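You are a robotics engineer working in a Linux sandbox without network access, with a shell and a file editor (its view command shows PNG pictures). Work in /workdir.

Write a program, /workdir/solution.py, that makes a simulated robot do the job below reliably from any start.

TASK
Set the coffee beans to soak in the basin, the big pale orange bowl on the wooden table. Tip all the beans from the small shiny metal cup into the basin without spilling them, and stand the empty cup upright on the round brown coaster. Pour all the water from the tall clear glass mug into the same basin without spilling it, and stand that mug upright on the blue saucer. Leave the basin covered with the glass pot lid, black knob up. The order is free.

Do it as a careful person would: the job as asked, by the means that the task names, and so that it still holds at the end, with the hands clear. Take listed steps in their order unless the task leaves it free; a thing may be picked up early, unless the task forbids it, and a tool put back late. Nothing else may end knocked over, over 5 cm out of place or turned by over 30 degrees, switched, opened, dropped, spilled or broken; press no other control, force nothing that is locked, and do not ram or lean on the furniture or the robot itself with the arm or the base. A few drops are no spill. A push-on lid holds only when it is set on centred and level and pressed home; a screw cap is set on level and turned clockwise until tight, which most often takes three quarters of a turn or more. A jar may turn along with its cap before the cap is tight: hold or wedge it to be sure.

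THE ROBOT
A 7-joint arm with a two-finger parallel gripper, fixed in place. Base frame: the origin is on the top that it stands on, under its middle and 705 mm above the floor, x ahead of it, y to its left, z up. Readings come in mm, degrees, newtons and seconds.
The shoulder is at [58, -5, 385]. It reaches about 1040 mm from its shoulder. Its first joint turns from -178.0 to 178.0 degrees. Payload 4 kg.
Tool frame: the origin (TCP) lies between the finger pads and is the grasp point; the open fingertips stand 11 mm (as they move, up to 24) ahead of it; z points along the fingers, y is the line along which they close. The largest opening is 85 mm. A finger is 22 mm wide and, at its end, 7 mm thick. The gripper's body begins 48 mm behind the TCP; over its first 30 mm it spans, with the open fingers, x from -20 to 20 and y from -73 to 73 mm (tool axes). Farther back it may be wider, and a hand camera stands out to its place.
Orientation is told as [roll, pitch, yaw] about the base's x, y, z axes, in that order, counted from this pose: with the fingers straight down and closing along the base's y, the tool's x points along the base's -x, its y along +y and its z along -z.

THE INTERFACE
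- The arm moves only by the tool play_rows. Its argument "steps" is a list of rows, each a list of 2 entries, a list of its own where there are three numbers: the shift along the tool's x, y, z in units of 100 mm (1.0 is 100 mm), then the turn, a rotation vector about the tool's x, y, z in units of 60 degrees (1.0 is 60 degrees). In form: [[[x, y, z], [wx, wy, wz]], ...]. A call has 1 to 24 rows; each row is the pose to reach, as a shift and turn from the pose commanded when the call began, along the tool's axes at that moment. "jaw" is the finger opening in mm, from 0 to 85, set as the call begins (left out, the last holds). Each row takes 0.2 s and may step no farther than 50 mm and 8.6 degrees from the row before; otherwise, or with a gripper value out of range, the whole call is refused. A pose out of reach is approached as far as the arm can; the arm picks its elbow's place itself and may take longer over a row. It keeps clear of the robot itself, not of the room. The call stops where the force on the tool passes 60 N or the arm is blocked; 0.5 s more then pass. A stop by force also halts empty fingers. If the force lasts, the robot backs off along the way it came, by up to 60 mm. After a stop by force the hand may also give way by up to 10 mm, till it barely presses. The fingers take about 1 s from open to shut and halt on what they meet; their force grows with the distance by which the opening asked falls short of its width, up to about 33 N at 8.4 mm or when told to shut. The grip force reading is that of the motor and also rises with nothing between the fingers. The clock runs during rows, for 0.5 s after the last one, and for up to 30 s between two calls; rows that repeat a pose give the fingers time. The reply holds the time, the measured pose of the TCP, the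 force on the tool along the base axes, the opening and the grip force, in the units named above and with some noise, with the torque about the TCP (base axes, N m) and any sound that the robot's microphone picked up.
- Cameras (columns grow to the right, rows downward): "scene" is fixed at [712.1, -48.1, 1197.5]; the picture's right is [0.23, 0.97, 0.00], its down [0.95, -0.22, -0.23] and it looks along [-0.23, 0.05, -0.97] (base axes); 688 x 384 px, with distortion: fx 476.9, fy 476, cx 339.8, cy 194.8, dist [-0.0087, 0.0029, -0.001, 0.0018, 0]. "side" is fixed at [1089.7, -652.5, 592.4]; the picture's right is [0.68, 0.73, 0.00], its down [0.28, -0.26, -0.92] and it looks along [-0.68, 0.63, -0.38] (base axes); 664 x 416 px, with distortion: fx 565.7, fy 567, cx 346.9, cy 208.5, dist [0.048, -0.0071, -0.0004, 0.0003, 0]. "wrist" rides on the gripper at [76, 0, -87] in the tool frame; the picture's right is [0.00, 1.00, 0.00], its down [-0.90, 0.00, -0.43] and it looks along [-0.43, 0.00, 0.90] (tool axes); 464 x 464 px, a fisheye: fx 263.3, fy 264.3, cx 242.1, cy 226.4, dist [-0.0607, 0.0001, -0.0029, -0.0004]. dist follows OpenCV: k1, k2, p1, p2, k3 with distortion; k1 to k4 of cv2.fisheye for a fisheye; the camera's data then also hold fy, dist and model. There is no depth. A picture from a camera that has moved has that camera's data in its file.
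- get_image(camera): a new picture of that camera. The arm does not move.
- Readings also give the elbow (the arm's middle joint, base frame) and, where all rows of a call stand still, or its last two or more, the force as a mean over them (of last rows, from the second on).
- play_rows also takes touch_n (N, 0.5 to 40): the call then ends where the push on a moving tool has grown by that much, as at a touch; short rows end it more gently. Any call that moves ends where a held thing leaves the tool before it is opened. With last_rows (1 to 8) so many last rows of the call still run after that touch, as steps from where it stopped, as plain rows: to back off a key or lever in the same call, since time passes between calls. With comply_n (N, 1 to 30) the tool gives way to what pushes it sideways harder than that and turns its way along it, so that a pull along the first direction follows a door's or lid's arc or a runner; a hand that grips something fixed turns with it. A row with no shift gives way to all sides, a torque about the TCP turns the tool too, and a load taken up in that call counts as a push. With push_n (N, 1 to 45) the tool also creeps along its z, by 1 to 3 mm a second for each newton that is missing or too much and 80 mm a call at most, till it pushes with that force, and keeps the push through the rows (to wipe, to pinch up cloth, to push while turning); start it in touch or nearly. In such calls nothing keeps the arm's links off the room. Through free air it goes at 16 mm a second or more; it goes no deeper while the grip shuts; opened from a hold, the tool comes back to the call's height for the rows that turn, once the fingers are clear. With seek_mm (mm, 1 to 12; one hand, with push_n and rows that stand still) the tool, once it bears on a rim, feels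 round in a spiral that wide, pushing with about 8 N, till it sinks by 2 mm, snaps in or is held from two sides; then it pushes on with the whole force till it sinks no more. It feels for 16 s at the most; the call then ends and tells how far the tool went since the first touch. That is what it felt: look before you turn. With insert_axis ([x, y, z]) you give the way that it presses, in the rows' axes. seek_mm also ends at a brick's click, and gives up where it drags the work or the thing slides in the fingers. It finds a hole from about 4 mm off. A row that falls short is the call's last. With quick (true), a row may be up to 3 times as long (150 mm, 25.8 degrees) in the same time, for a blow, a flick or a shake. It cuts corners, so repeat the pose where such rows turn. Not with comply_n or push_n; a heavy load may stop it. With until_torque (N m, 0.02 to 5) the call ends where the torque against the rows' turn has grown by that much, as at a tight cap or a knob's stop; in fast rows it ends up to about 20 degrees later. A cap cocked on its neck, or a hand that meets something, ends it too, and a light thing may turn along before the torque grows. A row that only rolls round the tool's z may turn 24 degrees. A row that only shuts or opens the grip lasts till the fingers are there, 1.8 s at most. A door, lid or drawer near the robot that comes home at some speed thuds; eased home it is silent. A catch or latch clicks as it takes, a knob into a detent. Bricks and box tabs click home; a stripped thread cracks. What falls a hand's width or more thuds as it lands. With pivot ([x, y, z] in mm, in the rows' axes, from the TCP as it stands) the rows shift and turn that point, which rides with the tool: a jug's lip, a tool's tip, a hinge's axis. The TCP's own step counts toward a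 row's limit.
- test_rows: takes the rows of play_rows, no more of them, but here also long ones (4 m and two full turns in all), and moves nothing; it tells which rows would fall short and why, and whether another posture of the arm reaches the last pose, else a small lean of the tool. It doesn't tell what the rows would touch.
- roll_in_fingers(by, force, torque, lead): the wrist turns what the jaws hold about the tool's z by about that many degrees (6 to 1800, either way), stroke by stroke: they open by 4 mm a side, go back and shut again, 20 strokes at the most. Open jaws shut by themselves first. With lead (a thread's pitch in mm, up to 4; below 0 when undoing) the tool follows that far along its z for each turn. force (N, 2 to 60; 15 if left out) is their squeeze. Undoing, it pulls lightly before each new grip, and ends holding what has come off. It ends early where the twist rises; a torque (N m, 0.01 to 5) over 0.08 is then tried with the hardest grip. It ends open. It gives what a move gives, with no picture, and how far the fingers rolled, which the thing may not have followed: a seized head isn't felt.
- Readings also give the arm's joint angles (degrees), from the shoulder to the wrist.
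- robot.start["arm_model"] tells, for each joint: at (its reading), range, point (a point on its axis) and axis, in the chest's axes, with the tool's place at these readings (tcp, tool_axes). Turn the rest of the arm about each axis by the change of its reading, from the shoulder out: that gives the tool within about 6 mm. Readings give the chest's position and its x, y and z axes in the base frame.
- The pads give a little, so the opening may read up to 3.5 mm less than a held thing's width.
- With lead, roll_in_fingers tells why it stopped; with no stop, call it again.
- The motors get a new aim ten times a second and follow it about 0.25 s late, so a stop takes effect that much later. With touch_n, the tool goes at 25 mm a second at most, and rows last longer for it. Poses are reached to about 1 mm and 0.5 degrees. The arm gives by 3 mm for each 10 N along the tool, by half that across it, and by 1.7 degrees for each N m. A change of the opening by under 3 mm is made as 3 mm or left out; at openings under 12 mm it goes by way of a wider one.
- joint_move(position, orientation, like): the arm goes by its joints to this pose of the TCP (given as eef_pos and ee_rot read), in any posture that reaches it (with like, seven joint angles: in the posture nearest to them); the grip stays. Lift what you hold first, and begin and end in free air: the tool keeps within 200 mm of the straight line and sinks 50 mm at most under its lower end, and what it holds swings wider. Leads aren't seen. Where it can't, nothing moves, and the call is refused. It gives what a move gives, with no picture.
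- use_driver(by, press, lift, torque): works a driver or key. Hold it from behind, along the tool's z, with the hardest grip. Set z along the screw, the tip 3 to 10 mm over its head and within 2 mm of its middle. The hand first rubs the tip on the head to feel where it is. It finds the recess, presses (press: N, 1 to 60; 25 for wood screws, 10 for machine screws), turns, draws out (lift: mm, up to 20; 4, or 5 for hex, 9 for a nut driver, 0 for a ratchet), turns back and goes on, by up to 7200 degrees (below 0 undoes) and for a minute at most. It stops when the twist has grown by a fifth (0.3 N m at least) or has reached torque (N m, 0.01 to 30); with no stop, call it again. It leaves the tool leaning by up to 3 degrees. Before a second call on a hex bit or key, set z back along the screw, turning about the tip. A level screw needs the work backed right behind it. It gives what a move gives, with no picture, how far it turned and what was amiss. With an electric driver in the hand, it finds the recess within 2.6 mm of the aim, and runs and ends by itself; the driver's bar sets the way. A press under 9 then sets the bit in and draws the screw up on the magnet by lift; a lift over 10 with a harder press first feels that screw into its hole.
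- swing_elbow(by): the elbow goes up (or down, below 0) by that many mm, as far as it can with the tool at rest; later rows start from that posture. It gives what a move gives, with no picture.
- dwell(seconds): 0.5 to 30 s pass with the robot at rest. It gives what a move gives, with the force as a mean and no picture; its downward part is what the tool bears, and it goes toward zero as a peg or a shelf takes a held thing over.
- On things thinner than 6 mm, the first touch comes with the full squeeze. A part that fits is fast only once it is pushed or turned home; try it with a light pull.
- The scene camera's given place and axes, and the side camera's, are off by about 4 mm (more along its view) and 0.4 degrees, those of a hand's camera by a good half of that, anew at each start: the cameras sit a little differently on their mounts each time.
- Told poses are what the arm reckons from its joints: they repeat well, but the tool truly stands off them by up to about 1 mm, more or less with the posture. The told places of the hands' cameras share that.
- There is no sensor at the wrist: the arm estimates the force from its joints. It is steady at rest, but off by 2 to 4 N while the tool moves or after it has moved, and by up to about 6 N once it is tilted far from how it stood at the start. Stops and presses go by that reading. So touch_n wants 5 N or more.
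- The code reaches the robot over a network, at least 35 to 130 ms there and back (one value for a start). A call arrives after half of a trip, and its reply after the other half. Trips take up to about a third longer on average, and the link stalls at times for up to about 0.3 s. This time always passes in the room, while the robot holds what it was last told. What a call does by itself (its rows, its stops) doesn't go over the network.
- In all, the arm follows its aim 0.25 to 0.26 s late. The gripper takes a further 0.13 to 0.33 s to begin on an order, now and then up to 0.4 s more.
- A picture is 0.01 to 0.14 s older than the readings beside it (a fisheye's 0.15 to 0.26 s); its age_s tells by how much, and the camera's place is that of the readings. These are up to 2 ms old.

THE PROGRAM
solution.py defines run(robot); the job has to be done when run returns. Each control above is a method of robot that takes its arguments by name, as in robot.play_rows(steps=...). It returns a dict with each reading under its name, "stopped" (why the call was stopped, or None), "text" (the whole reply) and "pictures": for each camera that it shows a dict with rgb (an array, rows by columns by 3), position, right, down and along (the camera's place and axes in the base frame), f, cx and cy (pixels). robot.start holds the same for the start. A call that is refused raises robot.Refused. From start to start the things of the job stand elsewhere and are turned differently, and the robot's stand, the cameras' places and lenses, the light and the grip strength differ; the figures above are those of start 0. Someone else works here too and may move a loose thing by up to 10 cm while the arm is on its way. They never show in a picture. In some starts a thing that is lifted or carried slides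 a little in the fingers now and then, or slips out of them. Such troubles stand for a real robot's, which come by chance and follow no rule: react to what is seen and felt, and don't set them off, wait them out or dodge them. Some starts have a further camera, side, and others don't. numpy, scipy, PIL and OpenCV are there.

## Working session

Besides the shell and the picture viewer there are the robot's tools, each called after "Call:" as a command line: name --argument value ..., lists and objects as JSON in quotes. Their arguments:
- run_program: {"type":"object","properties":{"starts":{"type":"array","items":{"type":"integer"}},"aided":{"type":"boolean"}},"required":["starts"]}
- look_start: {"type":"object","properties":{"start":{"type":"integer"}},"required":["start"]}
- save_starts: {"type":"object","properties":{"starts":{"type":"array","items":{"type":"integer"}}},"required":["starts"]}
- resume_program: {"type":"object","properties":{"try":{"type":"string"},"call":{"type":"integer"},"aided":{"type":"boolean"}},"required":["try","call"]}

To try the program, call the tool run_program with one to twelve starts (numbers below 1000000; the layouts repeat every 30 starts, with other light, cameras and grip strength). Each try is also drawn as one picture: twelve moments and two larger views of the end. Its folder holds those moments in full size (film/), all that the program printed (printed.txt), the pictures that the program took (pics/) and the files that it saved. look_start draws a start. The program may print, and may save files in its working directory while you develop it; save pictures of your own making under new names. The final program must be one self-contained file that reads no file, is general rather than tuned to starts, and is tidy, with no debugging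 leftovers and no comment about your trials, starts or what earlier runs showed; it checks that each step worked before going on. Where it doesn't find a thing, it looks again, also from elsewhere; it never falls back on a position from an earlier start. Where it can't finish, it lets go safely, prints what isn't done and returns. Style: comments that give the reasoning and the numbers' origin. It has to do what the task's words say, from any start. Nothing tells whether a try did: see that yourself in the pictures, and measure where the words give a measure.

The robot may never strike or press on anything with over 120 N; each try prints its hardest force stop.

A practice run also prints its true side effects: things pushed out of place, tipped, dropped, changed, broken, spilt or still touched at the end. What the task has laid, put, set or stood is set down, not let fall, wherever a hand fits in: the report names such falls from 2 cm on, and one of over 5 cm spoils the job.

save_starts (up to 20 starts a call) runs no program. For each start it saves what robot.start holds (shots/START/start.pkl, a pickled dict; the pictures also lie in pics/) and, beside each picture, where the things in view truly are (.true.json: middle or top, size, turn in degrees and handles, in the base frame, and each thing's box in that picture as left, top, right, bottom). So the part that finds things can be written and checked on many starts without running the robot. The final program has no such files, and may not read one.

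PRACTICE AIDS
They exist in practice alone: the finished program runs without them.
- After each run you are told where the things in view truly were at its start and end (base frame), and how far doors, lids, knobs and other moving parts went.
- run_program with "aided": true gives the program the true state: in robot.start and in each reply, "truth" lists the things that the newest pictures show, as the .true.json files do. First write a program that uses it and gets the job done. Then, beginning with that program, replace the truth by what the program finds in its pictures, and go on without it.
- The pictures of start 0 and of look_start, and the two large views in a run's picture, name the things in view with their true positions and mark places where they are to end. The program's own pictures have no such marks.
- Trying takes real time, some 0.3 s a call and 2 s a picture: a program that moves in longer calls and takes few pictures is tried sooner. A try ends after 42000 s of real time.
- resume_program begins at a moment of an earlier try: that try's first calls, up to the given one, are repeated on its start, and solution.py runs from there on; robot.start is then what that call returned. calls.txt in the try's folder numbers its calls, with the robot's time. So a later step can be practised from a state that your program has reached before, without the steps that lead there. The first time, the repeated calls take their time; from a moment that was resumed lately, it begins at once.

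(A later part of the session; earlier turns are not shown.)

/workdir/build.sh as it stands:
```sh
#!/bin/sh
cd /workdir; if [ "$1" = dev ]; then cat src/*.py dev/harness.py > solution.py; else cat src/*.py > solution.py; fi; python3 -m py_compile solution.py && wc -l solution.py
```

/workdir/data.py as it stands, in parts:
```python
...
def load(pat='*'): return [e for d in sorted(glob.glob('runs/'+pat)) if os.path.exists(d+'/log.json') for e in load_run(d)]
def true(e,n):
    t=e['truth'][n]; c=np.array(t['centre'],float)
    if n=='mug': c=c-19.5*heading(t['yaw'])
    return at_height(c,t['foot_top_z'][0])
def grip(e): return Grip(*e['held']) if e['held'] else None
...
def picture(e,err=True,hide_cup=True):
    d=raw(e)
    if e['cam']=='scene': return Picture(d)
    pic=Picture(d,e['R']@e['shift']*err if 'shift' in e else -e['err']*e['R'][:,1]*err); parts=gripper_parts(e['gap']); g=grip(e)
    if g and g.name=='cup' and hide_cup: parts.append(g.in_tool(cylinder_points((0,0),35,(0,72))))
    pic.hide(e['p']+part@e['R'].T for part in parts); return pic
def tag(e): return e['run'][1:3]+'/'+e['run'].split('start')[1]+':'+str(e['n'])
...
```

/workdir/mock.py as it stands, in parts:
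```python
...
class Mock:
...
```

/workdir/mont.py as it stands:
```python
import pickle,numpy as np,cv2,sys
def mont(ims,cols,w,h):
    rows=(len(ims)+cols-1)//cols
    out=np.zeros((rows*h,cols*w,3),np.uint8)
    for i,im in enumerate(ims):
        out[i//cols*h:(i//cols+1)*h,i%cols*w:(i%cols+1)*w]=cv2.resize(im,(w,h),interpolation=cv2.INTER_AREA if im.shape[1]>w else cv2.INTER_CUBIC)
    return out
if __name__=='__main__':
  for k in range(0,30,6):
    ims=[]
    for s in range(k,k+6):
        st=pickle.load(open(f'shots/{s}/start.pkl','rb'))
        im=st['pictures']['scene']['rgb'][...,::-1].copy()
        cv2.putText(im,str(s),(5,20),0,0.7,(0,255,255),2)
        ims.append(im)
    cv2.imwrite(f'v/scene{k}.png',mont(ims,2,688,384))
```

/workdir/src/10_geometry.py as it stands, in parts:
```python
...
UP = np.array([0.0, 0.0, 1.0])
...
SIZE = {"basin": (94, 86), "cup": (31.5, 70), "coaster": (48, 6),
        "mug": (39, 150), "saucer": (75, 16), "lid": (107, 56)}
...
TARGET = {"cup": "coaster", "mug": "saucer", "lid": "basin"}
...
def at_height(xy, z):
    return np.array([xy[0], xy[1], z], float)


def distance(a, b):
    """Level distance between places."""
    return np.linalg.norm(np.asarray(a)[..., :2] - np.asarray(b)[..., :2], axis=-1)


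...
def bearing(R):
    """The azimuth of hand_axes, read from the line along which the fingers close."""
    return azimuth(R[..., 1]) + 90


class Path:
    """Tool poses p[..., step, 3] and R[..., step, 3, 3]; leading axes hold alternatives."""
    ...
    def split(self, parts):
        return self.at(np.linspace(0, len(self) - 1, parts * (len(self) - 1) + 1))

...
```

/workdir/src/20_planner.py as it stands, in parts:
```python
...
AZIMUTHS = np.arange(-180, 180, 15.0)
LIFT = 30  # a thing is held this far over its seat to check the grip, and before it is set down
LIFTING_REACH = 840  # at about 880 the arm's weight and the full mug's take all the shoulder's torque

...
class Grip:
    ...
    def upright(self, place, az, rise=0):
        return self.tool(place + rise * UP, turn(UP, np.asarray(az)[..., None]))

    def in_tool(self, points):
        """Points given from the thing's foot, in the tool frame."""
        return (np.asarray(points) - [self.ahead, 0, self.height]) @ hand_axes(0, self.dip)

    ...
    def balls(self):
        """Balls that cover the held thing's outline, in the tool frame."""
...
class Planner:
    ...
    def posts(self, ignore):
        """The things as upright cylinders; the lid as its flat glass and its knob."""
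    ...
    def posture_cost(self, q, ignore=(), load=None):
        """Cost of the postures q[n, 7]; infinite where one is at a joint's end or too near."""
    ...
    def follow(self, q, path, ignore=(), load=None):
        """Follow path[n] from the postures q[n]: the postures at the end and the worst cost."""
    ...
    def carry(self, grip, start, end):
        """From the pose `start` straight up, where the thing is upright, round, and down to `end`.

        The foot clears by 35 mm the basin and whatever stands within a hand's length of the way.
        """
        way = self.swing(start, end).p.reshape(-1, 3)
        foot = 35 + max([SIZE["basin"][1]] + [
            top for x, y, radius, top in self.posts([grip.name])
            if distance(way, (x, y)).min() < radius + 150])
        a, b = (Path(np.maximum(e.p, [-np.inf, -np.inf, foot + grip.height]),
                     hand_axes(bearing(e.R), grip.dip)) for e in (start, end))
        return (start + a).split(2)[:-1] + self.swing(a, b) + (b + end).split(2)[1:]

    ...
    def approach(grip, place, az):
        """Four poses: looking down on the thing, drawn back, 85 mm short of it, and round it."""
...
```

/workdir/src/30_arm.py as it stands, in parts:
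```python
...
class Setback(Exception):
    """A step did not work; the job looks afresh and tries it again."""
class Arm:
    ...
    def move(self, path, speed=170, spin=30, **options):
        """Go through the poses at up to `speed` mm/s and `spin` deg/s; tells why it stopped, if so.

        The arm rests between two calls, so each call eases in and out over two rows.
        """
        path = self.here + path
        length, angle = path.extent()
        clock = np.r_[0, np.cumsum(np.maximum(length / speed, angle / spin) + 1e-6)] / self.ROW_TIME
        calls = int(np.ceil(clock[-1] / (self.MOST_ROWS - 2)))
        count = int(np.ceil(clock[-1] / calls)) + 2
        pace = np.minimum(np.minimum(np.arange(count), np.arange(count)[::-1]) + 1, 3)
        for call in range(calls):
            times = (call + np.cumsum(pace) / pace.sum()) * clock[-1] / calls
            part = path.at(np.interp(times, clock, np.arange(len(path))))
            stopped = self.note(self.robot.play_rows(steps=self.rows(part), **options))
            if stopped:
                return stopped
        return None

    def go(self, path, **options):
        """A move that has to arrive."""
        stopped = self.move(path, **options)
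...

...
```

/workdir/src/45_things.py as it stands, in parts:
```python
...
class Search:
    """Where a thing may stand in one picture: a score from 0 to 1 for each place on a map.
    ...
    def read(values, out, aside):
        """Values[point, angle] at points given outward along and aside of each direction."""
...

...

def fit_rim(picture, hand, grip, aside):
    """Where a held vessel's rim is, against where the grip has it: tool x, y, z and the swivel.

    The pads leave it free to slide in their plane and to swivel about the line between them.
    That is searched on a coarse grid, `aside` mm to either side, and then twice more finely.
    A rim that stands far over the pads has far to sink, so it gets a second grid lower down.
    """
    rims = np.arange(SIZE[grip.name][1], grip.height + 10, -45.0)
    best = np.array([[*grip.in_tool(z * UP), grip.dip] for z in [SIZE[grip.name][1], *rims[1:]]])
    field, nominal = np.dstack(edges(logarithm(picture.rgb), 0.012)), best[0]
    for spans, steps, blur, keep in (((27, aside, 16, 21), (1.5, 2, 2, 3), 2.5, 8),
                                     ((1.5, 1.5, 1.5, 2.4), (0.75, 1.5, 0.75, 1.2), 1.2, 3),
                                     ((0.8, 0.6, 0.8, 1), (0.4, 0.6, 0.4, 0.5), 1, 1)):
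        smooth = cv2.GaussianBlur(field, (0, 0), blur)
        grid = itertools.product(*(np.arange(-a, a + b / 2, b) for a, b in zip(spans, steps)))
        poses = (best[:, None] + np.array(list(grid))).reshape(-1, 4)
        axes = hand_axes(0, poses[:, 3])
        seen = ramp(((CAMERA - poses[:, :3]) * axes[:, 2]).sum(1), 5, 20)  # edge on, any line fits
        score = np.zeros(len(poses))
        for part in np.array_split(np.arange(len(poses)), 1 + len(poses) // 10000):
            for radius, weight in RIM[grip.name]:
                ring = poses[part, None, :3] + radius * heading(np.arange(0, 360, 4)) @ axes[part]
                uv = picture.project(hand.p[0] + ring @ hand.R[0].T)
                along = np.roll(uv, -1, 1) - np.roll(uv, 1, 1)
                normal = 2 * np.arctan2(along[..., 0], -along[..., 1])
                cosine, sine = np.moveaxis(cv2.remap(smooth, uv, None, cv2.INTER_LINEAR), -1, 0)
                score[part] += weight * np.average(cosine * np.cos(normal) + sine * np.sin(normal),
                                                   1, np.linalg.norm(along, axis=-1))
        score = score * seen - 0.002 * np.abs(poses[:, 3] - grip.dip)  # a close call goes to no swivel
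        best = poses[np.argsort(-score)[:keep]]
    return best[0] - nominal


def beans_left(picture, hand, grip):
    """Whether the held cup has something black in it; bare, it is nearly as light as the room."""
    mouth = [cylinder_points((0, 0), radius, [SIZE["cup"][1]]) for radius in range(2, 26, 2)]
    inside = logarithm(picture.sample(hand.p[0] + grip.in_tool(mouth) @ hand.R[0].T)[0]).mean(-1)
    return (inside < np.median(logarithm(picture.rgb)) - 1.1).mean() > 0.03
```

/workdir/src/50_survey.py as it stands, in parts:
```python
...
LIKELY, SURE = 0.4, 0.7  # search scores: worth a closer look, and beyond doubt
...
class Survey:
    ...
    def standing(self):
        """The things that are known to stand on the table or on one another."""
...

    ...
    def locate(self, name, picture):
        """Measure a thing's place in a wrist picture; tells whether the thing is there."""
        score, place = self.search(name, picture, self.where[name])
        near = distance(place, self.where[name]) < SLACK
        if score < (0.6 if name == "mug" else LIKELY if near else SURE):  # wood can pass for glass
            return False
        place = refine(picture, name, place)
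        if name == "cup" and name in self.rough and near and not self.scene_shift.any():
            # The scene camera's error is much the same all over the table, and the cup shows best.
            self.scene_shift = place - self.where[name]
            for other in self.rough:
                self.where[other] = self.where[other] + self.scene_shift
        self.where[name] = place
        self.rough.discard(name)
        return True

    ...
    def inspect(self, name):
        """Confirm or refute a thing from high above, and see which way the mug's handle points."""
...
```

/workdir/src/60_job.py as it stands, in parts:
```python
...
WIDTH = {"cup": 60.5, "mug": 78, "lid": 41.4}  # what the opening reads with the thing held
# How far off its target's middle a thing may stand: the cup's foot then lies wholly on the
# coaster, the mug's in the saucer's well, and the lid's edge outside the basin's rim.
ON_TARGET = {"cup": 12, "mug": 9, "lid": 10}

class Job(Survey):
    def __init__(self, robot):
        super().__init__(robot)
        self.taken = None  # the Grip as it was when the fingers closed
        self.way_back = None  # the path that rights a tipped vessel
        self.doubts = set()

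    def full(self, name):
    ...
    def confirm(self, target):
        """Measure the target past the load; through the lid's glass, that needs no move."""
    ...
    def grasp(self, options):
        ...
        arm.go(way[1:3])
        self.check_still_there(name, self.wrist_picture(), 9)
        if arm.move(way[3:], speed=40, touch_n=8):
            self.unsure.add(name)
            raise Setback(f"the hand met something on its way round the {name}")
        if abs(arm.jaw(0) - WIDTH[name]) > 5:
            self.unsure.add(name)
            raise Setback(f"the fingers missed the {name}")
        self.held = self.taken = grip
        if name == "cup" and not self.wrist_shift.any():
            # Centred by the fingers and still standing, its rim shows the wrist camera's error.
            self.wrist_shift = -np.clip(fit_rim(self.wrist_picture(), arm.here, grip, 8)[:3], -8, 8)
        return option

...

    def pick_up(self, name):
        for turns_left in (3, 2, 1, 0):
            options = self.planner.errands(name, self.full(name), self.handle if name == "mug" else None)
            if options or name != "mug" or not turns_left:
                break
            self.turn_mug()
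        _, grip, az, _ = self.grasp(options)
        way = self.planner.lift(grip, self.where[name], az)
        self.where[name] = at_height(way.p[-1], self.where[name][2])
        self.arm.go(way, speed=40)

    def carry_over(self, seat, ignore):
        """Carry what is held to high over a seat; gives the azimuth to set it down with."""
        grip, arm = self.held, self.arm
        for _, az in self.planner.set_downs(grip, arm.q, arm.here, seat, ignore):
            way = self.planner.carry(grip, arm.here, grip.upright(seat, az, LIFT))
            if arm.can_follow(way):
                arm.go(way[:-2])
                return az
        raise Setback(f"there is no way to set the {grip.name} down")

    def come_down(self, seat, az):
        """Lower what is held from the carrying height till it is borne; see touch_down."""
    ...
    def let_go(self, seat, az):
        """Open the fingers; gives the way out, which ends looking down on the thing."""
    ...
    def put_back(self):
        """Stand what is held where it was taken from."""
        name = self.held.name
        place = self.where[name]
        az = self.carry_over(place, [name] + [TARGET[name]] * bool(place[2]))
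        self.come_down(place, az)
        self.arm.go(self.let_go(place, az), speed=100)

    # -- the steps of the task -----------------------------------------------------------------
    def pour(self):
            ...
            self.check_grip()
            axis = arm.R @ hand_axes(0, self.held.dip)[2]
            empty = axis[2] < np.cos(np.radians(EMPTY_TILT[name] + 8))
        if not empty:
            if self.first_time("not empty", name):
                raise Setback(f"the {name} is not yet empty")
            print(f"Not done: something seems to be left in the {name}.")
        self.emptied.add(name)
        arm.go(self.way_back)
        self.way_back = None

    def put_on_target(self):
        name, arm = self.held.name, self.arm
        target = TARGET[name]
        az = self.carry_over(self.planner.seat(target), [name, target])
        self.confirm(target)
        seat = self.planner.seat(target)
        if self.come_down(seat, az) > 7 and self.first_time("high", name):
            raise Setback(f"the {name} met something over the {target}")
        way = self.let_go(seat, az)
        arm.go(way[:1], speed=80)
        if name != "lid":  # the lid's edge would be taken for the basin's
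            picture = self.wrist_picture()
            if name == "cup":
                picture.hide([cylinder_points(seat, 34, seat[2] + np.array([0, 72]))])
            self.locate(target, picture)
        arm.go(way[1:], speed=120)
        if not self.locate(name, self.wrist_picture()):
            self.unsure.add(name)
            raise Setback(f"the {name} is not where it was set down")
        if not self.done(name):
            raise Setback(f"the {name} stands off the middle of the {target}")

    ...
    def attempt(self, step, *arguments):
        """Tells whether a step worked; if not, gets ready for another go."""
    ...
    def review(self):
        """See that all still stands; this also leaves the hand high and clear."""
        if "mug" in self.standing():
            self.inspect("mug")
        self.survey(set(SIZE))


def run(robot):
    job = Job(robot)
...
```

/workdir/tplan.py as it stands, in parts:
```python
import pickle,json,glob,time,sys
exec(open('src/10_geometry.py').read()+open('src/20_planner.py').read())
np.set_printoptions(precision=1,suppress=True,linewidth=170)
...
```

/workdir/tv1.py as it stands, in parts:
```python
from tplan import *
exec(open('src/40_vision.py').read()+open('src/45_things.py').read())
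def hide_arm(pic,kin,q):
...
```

View /workdir/v/t.png

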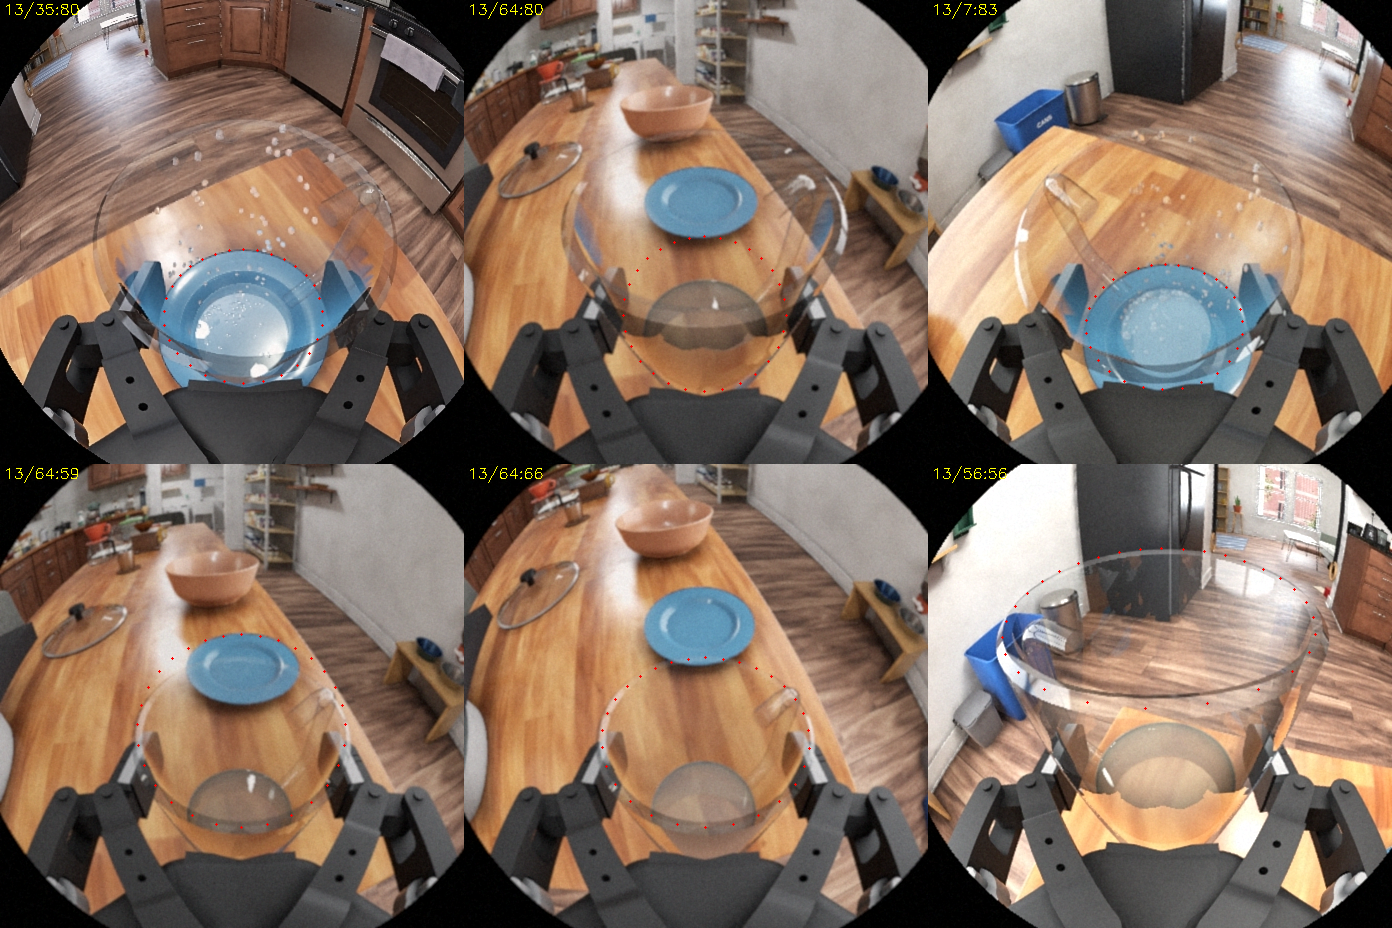

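```bash
cd /workdir; python3 - <<'E'
p='src/45_things.py'; s=open(p).read()
s=s.replace('''    rims = np.arange(SIZE[grip.name][1], grip.height + 10, -45.0)
    best = np.array([[*grip.in_tool(z * UP), grip.dip] for z in [SIZE[grip.name][1], *rims[1:]]])
''','''    top = SIZE[grip.name][1]
    best = np.array([[*grip.in_tool(z * UP), grip.dip] for z in (top, top - 45)
                     if z == top or z > grip.height])
''')
s=s.replace('''        score = np.zeros(len(poses))
        for part in''','''        seen *= (poses[:, :3] * axes[:, 2]).sum(1) > 5  # any lower, the pads would not hold it
        score = np.zeros(len(poses))
        for part in''')
s=s.replace('''        score = score * seen - 0.002 * np.abs(poses[:, 3] - grip.dip)  # a close call goes to no swivel
''','''        change = np.abs(poses - nominal)  # a close call goes to the smaller change
        score = score * seen - 0.002 * change[:, 3] - 0.001 * change[:, 0]
''')
open(p,'w').write(s)
E
cat > t13.py <<'E'
from data import *
ns={}; exec(''.join(open(f).read() for f in sorted(glob.glob('old/src_v3/*.py'))),ns)
src=open('src/45_things.py').read(); src=src[src.index('def fit_rim'):src.index('def beans_left')]
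src=src.replace("        best = poses[np.argsort","        if keep==8: far=change[:,0]>28; SC[:]=[score[~far].max(), score[far].max() if far.any() else 0]\n        best = poses[np.argsort")
SC=[0,0]; exec(src)
es=[e for e in load('01[23]*') if e['held'] and e['held'][0]=='mug' and e['cam']=='wrist' and 'mug' in e['seen']]
print(len(es)); M=[]
for e in es:
    g=grip(e); pic=picture(e); a=fit_rim(pic,Path(e['p'],e['R']),g,2); b=ns['fit_rim'](pic,Path(e['p'],e['R']),g,2); M.append(list(SC))
    if np.abs(a-b).max()>1.1 or abs(a[3])>7 or abs(a[0])>12 or SC[0]-SC[1]<.08: print(tag(e),e['who'][1],'dip %.0f h %.0f'%(g.dip,g.height),a,b,'%.2f %.2f'%tuple(SC),flush=True)
M=np.array(M); print(np.sort(100*M[:,0]).round(),np.sort(100*(M[:,0]-M[:,1])).round())
E
OMP_NUM_THREADS=1 timeout 560 python3 t13.py
```

```text
73
13/35:65 check_grip dip 18 h 92 [ -1.9   2.6 -10.4   8.6] [ -2.2   2.6 -10.4   9.1] 0.34 0.15
13/50:57 check_grip dip 18 h 76 [ 0.8 -0.5 -1.1  1.7] [ 0.8 -0.5 -1.1  1.7] 0.25 0.19
13/50:69 check_grip dip 18 h 76 [ 1.9  0.  -0.8  1. ] [ 1.9  0.  -0.8  1. ] 0.29 0.22
13/61:96 check_grip dip 18 h 92 [-9.   0.5 -4.9 15.4] [-9.   0.5 -4.9 15.4] 0.27 0.12
13/61:113 check_grip dip 28 h 93 [-2.6 -0.5  4.9 -2.4] [-2.6 -0.5  4.9 -2.4] 0.25 0.18
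13/64:59 check_grip dip 18 h 92 [-24.8   0.    7.9  16.2] [-24.8   0.    7.9  16.2] 0.34 0.28
13/64:66 check_grip dip 34 h 119 [ -3.4  -0.5  -0.3 -15.2] [ -3.4  -0.5  -0.3 -15.2] 0.32 0.00
13/64:80 check_grip dip 18 h 92 [ 4.9 -1.5 -2.9 12.1] [ 4.9 -1.5 -2.9 12.1] 0.26 0.16
13/7:70 check_grip dip 18 h 84 [-5.2 -1.5 -3.5 10.3] [-5.2 -1.5 -3.5 10.3] 0.32 0.12
[25. 25. 26. 26. 27. 27. 27. 27. 28. 28. 28. 28. 29. 29. 29. 29. 29. 29. 30. 30. 30. 30. 30. 31. 31. 31. 31. 31. 31. 32. 32. 32. 32. 32. 32. 33. 33. 33. 33. 33. 33. 34.
 34. 34. 34. 34. 34. 34. 34. 35. 35. 35. 35. 36. 36. 36. 36. 36. 37. 37. 37. 38. 38. 38. 39. 40. 40. 41. 41. 43. 43. 44. 47.] [ 6.  6.  7.  7.  8. 10. 10. 10. 11. 11. 12. 12. 12. 12. 13. 13. 13. 13. 14. 14. 14. 15. 15. 15. 16. 16. 16. 16. 16. 16. 17. 17. 17. 17. 17. 17. 17. 17. 17. 18. 18. 18.
 18. 18. 18. 19. 19. 19. 19. 20. 20. 20. 20. 20. 22. 22. 22. 22. 22. 22. 22. 23. 23. 23. 23. 24. 24. 25. 25. 27. 28. 28. 32.]
```

```bash
cd /workdir; cat > t14.py <<'E'
from data import *
es=[e for e in load('*') if e['cam']=='wrist' and not e['held'] and 'mug' in e['seen'] and e['who'][1] in ('inspect','grasp','put_on_target','turn_mug')]
out={}
for e in es:
    t=true(e,'mug'); pic=picture(e)
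    if t[2]<-50 or distance(pic.position,t)>130 or pic.position[2]<280: continue
    emp='mug' in e.get('emptied',[]) or t[2]>3
    m,sc=getattr(Search(pic,t,90),'empty_mug' if emp else 'mug')(); sc[distance(m.xy,t)>15]=0
    out.setdefault((emp,e['who'][1]),[]).append((round(float(sc.max()),2),tag(e)))
for k,v in out.items(): print(k,len(v),sorted(v)[:6])
E
OMP_NUM_THREADS=1 timeout 560 python3 t14.py
```

```text
(np.False_, 'inspect') 48 [(0.81, '13/61:55'), (0.82, '11/13:2'), (0.82, '12/25:2'), (0.82, '12/28:2'), (0.82, '13/59:3'), (0.83, '13/7:3')]
(np.False_, 'grasp') 82 [(0.54, '13/61:49'), (0.54, '13/61:59'), (0.59, '13/58:48'), (0.61, '13/61:70'), (0.63, '13/35:46'), (0.73, '13/7:48')]
(True, 'put_on_target') 11 [(0.86, '13/45:76'), (0.88, '13/64:105'), (0.89, '13/40:79'), (0.89, '13/58:89'), (0.89, '13/7:89'), (0.9, '13/61:128')]
(True, 'grasp') 3 [(0.9, '13/64:152'), (0.9, '13/64:160'), (0.91, '13/35:90')]
(True, 'inspect') 13 [(0.75, '13/64:145'), (0.78, '13/57:101'), (0.78, '13/58:111'), (0.8, '13/61:151'), (0.8, '13/62:98'), (0.81, '13/35:116')]
```

```bash
cd /workdir; python3 - <<'E'
def sub(p,a,b):
    s=open(p).read(); assert s.count(a)==1,(p,a,s.count(a)); open(p,'w').write(s.replace(a,b))
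sub('src/20_planner.py','''LIFT = 30  # a thing is held this far over its seat to check the grip, and before it is set down
''','''LIFT = 30  # this far over its seat a thing is free of it
CARRY = SIZE["basin"][1] + 35  # a carried thing's foot passes at least this high
''')
sub('src/20_planner.py','''        foot = 35 + max([SIZE["basin"][1]] + [
            top for x, y, radius, top in self.posts([grip.name])
            if distance(way, (x, y)).min() < radius + 150])
''','''        foot = max([CARRY] + [top + 35 for x, y, radius, top in self.posts([grip.name])
                              if distance(way, (x, y)).min() < radius + 150])
''')
sub('src/60_job.py','''    def pick_up(self, name):
''','''    def pick_up(self, name):
        """Grasp a thing and raise it gently, straight up, to the height at which it is carried."""
''')
sub('src/60_job.py','''        self.arm.go(way, speed=40)
''','''        self.arm.go(way + grip.upright(at_height(way.p[-1], CARRY), az), speed=40)
''')
sub('src/50_survey.py','''        if score < (0.6 if name == "mug" else LIKELY if near else SURE):  # wood can pass for glass
            return False
''','''        least = LIKELY if near else SURE
        if name == "mug":  # wood or other glassware can pass for it; from above it scores about 0.85
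            least = 0.6 if name in self.emptied else 0.74
        if score < least:
            return False
''')
sub('src/60_job.py','''        if "mug" in self.standing():
            self.inspect("mug")
''','''        if "mug" in self.standing():
            known = self.where["mug"]
            self.inspect("mug")
            if distance(known, self.where["mug"]) < 20:  # within the error of a look from so high
                self.where["mug"] = known
''')
sub('src/60_job.py','''# How far off its target's middle a thing may stand: the cup's foot then lies wholly on the
# coaster, the mug's in the saucer's well, and the lid's edge outside the basin's rim.
ON_TARGET = {"cup": 12, "mug": 9, "lid": 10}''','''# How far off its target's middle a thing may stand: the cup's foot then lies wholly on the
# coaster, the mug's level in the saucer's well, and the lid's edge outside the basin's rim.
ON_TARGET = {"cup": 12, "mug": 12, "lid": 10}''')
E
./build.sh dev; cat tplan.py | head -30; (OMP_NUM_THREADS=1 timeout 570 python3 mock.py "range(0,8)" any > o1.txt 2>&1 & OMP_NUM_THREADS=1 timeout 570 python3 mock.py "range(8,16)" any > o2.txt 2>&1; wait); cat o1.txt o2.txt
```

```text
1606 solution.py
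import pickle,json,glob,time,sys
exec(open('src/10_geometry.py').read()+open('src/20_planner.py').read())
np.set_printoptions(precision=1,suppress=True,linewidth=170)
NM={'cup of coffee beans':'cup','popcorn bowl':'basin','cork coaster':'coaster','glass mug':'mug','saucer':'saucer','glass pot lid':'lid'}
def layout(s):
    st=pickle.load(open(f'shots/{s}/start.pkl','rb')); W={}
    for f in glob.glob(f'shots/{s}/pics/*.true.json'):
        for t in json.load(open(f))['things']:
            c=np.array(t['centre'])
            if NM[t['name']]=='mug': c=c-19.5*heading(t['yaw']); h=t['yaw']
            W[NM[t['name']]]=at_height(c,0)
    return st,W,h
if __name__=='__main__':
  for s in eval(sys.argv[1]):
    st,W,h=layout(s); P=Planner(Kinematics(st),W); out=f'{s:2d}'
    def show(n,r,t): return f' | {n} {time.time()-t:.1f}s '+(f'c{r[0][0]:.1f} dip{r[0][1].dip} h{r[0][1].height} az{r[0][2]:.0f} hd{r[0][1].handle or 0:.0f}' if r else 'NONE')
    t=time.time(); r=P.errands('cup',True); out+=show('cup',r,t); W['cup']=P.seat('coaster')
    for k in range(4):
        t=time.time(); r=P.errands('mug',True,h); out+=show('mug',r,t)
        if r: break
        t=time.time(); r=P.twists(h); out+=show('twist',r,t)
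        if not r: break
        out+=f' by{r[0][4]}'; h+=r[0][4]
    o=P.overviews(W['mug'],np.array(st['joint angles'])); out+=f' ov{o[0][0]:.1f}' if o else ' NOOV'
    W['mug']=P.seat('saucer')
    t=time.time(); r=P.errands('lid',False); out+=show('lid',r,t)
    print(out,flush=True)
== 0 basin
Setback: the basin has been moved.
   sim 190 calls 66 pics 36 cpu 11 {'cup': 0, 'mug': 0, 'lid': 0} {'cup': np.float64(13.0), 'mug': np.float64(12.0)} top 714
== 1 cup
Setback: the cup has been moved.
   sim 241 calls 85 pics 39 cpu 16 {'cup': 0, 'mug': 0, 'lid': 0} {'cup': np.float64(13.0), 'mug': np.float64(13.0)} top 739
== 2 coaster
Setback: the coaster has been moved.
Setback: there is no way to set the cup down.
Setback: there is no way to set the cup down.
Setback: there is no way to set the cup down.
Setback: there is no way to set the cup down.
Setback: there is no way to set the cup down.
Setback: there is no way to set the cup down.
Setback: there is no way to set the cup down.
Setback: there is no way to set the cup down.
Not done: the cup is not on the coaster.
Not done: the mug has not been emptied into the basin.
Not done: the mug is not on the saucer.
Not done: the lid is not on the basin.
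   sim 102 calls 41 pics 22 cpu 10 {'cup': 601, 'mug': 242, 'lid': 494} {'cup': np.float64(13.0)} top 418
== 3 mug
Setback: the mug has been moved.
   sim 187 calls 64 pics 36 cpu 16 {'cup': 0, 'mug': 0, 'lid': 0} {'cup': np.float64(13.0), 'mug': np.float64(12.0)} top 613
== 4 saucer
Setback: the saucer has been moved.
   sim 199 calls 71 pics 36 cpu 11 {'cup': 0, 'mug': 0, 'lid': 0} {'cup': np.float64(13.0), 'mug': np.float64(12.0)} top 701
== 5 lid
Setback: the lid has been moved.
   sim 221 calls 74 pics 37 cpu 12 {'cup': 0, 'mug': 0, 'lid': 0} {'cup': np.float64(13.0), 'mug': np.float64(14.0)} top 788
== 6 basin
Setback: the basin has been moved.
   sim 190 calls 65 pics 36 cpu 11 {'cup': 0, 'mug': 0, 'lid': 0} {'cup': np.float64(13.0), 'mug': np.float64(12.0)} top 514
== 7 cup
Setback: the cup has been moved.
   sim 215 calls 72 pics 37 cpu 15 {'cup': 0, 'mug': 0, 'lid': 0} {'cup': np.float64(13.0), 'mug': np.float64(14.0)} top 472
== 8 coaster
Setback: the coaster has been moved.
   sim 195 calls 68 pics 36 cpu 11 {'cup': 0, 'mug': 0, 'lid': 0} {'cup': np.float64(13.0), 'mug': np.float64(12.0)} top 878
== 9 mug
Setback: the mug has been moved.
   sim 204 calls 69 pics 36 cpu 16 {'cup': 0, 'mug': 0, 'lid': 0} {'cup': np.float64(13.0), 'mug': np.float64(12.0)} top 857
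== 10 saucer
Setback: the saucer has been moved.
   sim 197 calls 68 pics 36 cpu 15 {'cup': 0, 'mug': 0, 'lid': 0} {'cup': np.float64(13.0), 'mug': np.float64(12.0)} top 742
== 11 lid
Setback: the lid has been moved.
   sim 205 calls 68 pics 35 cpu 15 {'cup': 0, 'mug': 0, 'lid': 0} {'cup': np.float64(13.0), 'mug': np.float64(12.0)} top 565
== 12 basin
Setback: the basin has been moved.
   sim 189 calls 67 pics 36 cpu 12 {'cup': 0, 'mug': 0, 'lid': 0} {'cup': np.float64(13.0), 'mug': np.float64(12.0)} top 568
== 13 cup
Setback: the cup has been moved.
   sim 182 calls 62 pics 35 cpu 16 {'cup': 0, 'mug': 0, 'lid': 0} {'cup': np.float64(13.0), 'mug': np.float64(12.0)} top 557
== 14 coaster
Setback: the coaster has been moved.
   sim 212 calls 75 pics 38 cpu 12 {'cup': 0, 'mug': 0, 'lid': 0} {'cup': np.float64(13.0), 'mug': np.float64(14.0)} top 721
== 15 mug
Setback: the mug has been moved.
   sim 189 calls 65 pics 36 cpu 10 {'cup': 0, 'mug': 0, 'lid': 0} {'cup': np.float64(13.0), 'mug': np.float64(12.0)} top 553
```

```bash
cd /workdir; cat > t15.py <<'E'
import mock
from mock import *
seed=2; M=mock.M=Mock(seed,'coaster'); print(M.W)
job=Job(M); job.attempt(job.errand,'cup'); print(job.where,job.arm.q,job.arm.p,bearing(job.arm.R),job.held)
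P=job.planner; g=job.held; arm=job.arm
print(P.posture_cost(arm.q[None],['cup'],g.balls()))
for seat,ign in ((P.seat('coaster'),['cup','coaster']),(job.where['cup'],['cup'])):
    way=P.carry(g,arm.here,g.upright(seat,AZIMUTHS,LIFT))
    for k in range(2,len(way)+1,2):
        q,c=P.follow(arm.q,way[1:k],ign,g.balls()); print(k,np.isfinite(c).astype(int))
    print(P.follow(q,P.approach(g,seat,AZIMUTHS)[::-1].split(2),ign)[1])
print(AZIMUTHS, P.kin.limits.T)
E
OMP_NUM_THREADS=1 python3 t15.py
```

```text
{'cup': array([305., 431.,   0.]), 'basin': array([371., 251.,   0.]), 'coaster': array([ 29., 344.,   0.]), 'mug': array([535.3,  59.7,   0. ]), 'saucer': array([ 687., -129.,    0.]), 'lid': array([ 260., -230.,    0.])}
Setback: the coaster has been moved.
{'saucer': array([ 687., -129.,    0.]), 'lid': array([ 260., -230.,    0.]), 'cup': array([305., 431.,   0.]), 'basin': array([371., 251.,   0.]), 'coaster': array([ 10.1, 404.2,   0. ]), 'mug': array([535.3,  59.7,   0. ])} [  68.2   61.   -39.1   72.6 -171.4 -106.   -33. ] [ 29. 344. 260.] 255.00000000006548 Grip(name='cup', dip=35, height=42, handle=None, ahead=0.0)
[2.9]
2 [1 1 1 1 1 1 1 1 1 1 1 1 1 1 1 1 1 1 1 1 1 1 1 1]
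4 [0 0 0 0 1 1 1 1 1 1 1 1 1 1 1 1 1 1 0 0 0 0 0 0]
6 [0 0 0 0 0 1 1 1 1 1 1 1 1 1 0 0 0 0 0 0 0 0 0 0]
8 [0 0 0 0 0 1 1 1 1 1 0 0 0 0 0 0 0 0 0 0 0 0 0 0]
10 [0 0 0 0 0 1 1 1 1 0 0 0 0 0 0 0 0 0 0 0 0 0 0 0]
12 [0 0 0 0 0 1 1 1 0 0 0 0 0 0 0 0 0 0 0 0 0 0 0 0]
14 [0 0 0 0 0 1 1 0 0 0 0 0 0 0 0 0 0 0 0 0 0 0 0 0]
16 [0 0 0 0 0 1 1 0 0 0 0 0 0 0 0 0 0 0 0 0 0 0 0 0]
[inf inf inf inf inf inf inf inf inf inf inf inf inf inf inf inf inf inf inf inf inf inf inf inf]
2 [1 1 1 1 1 1 1 1 1 1 1 1 1 1 1 1 1 1 1 1 1 1 1 1]
4 [0 0 1 1 1 1 1 1 1 1 1 1 1 1 1 0 0 0 0 0 0 0 0 0]
6 [0 0 0 1 1 1 1 0 0 0 0 0 0 0 0 0 0 0 0 0 0 0 0 0]
8 [0 0 0 1 0 0 0 0 0 0 0 0 0 0 0 0 0 0 0 0 0 0 0 0]
10 [0 0 0 0 0 0 0 0 0 0 0 0 0 0 0 0 0 0 0 0 0 0 0 0]
12 [0 0 0 0 0 0 0 0 0 0 0 0 0 0 0 0 0 0 0 0 0 0 0 0]
14 [0 0 0 0 0 0 0 0 0 0 0 0 0 0 0 0 0 0 0 0 0 0 0 0]
16 [0 0 0 0 0 0 0 0 0 0 0 0 0 0 0 0 0 0 0 0 0 0 0 0]
[inf inf inf inf inf inf inf inf inf inf inf inf inf inf inf inf inf inf inf inf inf inf inf inf]
[-180. -165. -150. -135. -120. -105.  -90.  -75.  -60.  -45.  -30.  -15.    0.   15.   30.   45.   60.   75.   90.  105.  120.  135.  150.  165.] [[-175. -126. -175.    2. -175. -117. -175.]
 [ 175.  126.  175.  145.  175.  117.  175.]]
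```

```bash
cd /workdir; python3 - <<'E'
def sub(p,a,b):
    s=open(p).read(); assert s.count(a)==1,(p,a,s.count(a)); open(p,'w').write(s.replace(a,b))
p='src/60_job.py'
sub(p,'''        self.doubts = set()
''','''        self.poured_at = None  # the pose over the basin that the held vessel has come by
        self.doubts = set()
''')
sub(p,'''        self.held = self.taken = grip
''','''        self.held, self.taken, self.poured_at = grip, grip, None
''')
sub(p,'''        """Carry what is held to high over a seat; gives the azimuth to set it down with."""''',
'''        """Carry what is held to high over a seat; gives the azimuth to set it down with, or None."""''')
sub(p,'''        raise Setback(f"there is no way to set the {grip.name} down")
''','''        return None
''')
sub(p,'''        """Stand what is held where it was taken from."""
        name = self.held.name
        place = self.where[name]
        az = self.carry_over(place, [name] + [TARGET[name]] * bool(place[2]))
        self.come_down(place, az)
        self.arm.go(self.let_go(place, az), speed=100)
''','''        """Stand what is held where it was taken from, if need be by the way that it came."""
        name, arm = self.held.name, self.arm
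        place = self.where[name]
        ignore = [name] + [TARGET[name]] * bool(place[2])
        az = self.carry_over(place, ignore)
        if az is None and self.poured_at:
            arm.go(self.planner.carry(self.held, arm.here, self.poured_at)[:-2])
            az = self.carry_over(place, ignore)
        if az is None:
            raise Setback(f"there is no way to put the {name} back")
        self.come_down(place, az)
        arm.go(self.let_go(place, az), speed=100)
''')
sub(p,'''        arm.go(self.way_back)
        self.way_back = None
''','''        arm.go(self.way_back)
        self.way_back, self.poured_at = None, tips[:1]
''')
sub(p,'''        self.confirm(target)
        seat = self.planner.seat(target)
''','''        if az is None:
            self.put_back()
            raise Setback(f"there is no way to the {target} with the {name} as it was held")
        self.confirm(target)
        seat = self.planner.seat(target)
''')
E
./build.sh dev; sed -i "s/if mv=='any': mv=.*/if mv=='any': mv=list(SIZE)[(seed+seed\/\/30)%6]\n    if mv=='tgt': mv=['basin','coaster','saucer'][(seed+seed\/\/30)%3]/" mock.py; OMP_NUM_THREADS=1 python3 mock.py "[2]" any; (OMP_NUM_THREADS=1 python3 mock.py "range(0,90,2)" tgt > o1.txt 2>&1 & OMP_NUM_THREADS=1 python3 mock.py "range(1,90,2)" tgt > o2.txt 2>&1 &) ; sleep 5; grep -h TRUTH runs/*/printed.txt | python3 -c "
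import sys,re,numpy as np
for l in sys.stdin:
    a=re.findall(r'\[([-\d., ]+)\]',l)
    if len(a)>=3:
        d=np.linalg.norm(np.subtract(eval(a[1]),eval(a[2])))
        if d>12: print(round(d),l.strip()[:150])"
```

```text
1616 solution.py
== 2 coaster
Setback: the coaster has been moved.
Setback: there is no way to the coaster with the cup as it was held.
Setback: there is no way to grasp.
Setback: there is no way to grasp.
Setback: there is no way to grasp.
Setback: there is no way to grasp.
Setback: there is no way to grasp.
Setback: there is no way to grasp.
Setback: there is no way to grasp.
Setback: there is no way to grasp.
Setback: there is no way to grasp.
Setback: there is no way to grasp.
Setback: there is no way to grasp.
Setback: there is no way to grasp.
Setback: there is no way to grasp.
Setback: there is no way to grasp.
Setback: there is no way to grasp.
Setback: there is no way to grasp.
Not done: the cup is not on the coaster.
   sim 199 calls 65 pics 53 cpu 28 {'cup': 296, 'mug': 0, 'lid': 0} {'cup': np.float64(13.0), 'mug': np.float64(12.0)} top 466
88 [89] TRUTH lid moved during play_rows [354.0, -141.0, 28.0] -> [384.0, -224.0, 28.0] yaw -45.0 -46.0 tilt 0
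31 [127] TRUTH lid moved during joint_move [359.0, 138.0, 28.0] -> [328.0, 137.0, 28.0] yaw -135.0 -136.0 tilt 0
44 [128] TRUTH lid moved during get_image [328.0, 137.0, 28.0] -> [284.0, 136.0, 28.0] yaw -136.0 -137.0 tilt 0
22 [129] TRUTH lid moved during play_rows [284.0, 136.0, 28.0] -> [262.0, 136.0, 28.0] yaw -137.0 -137.0 tilt 0
```

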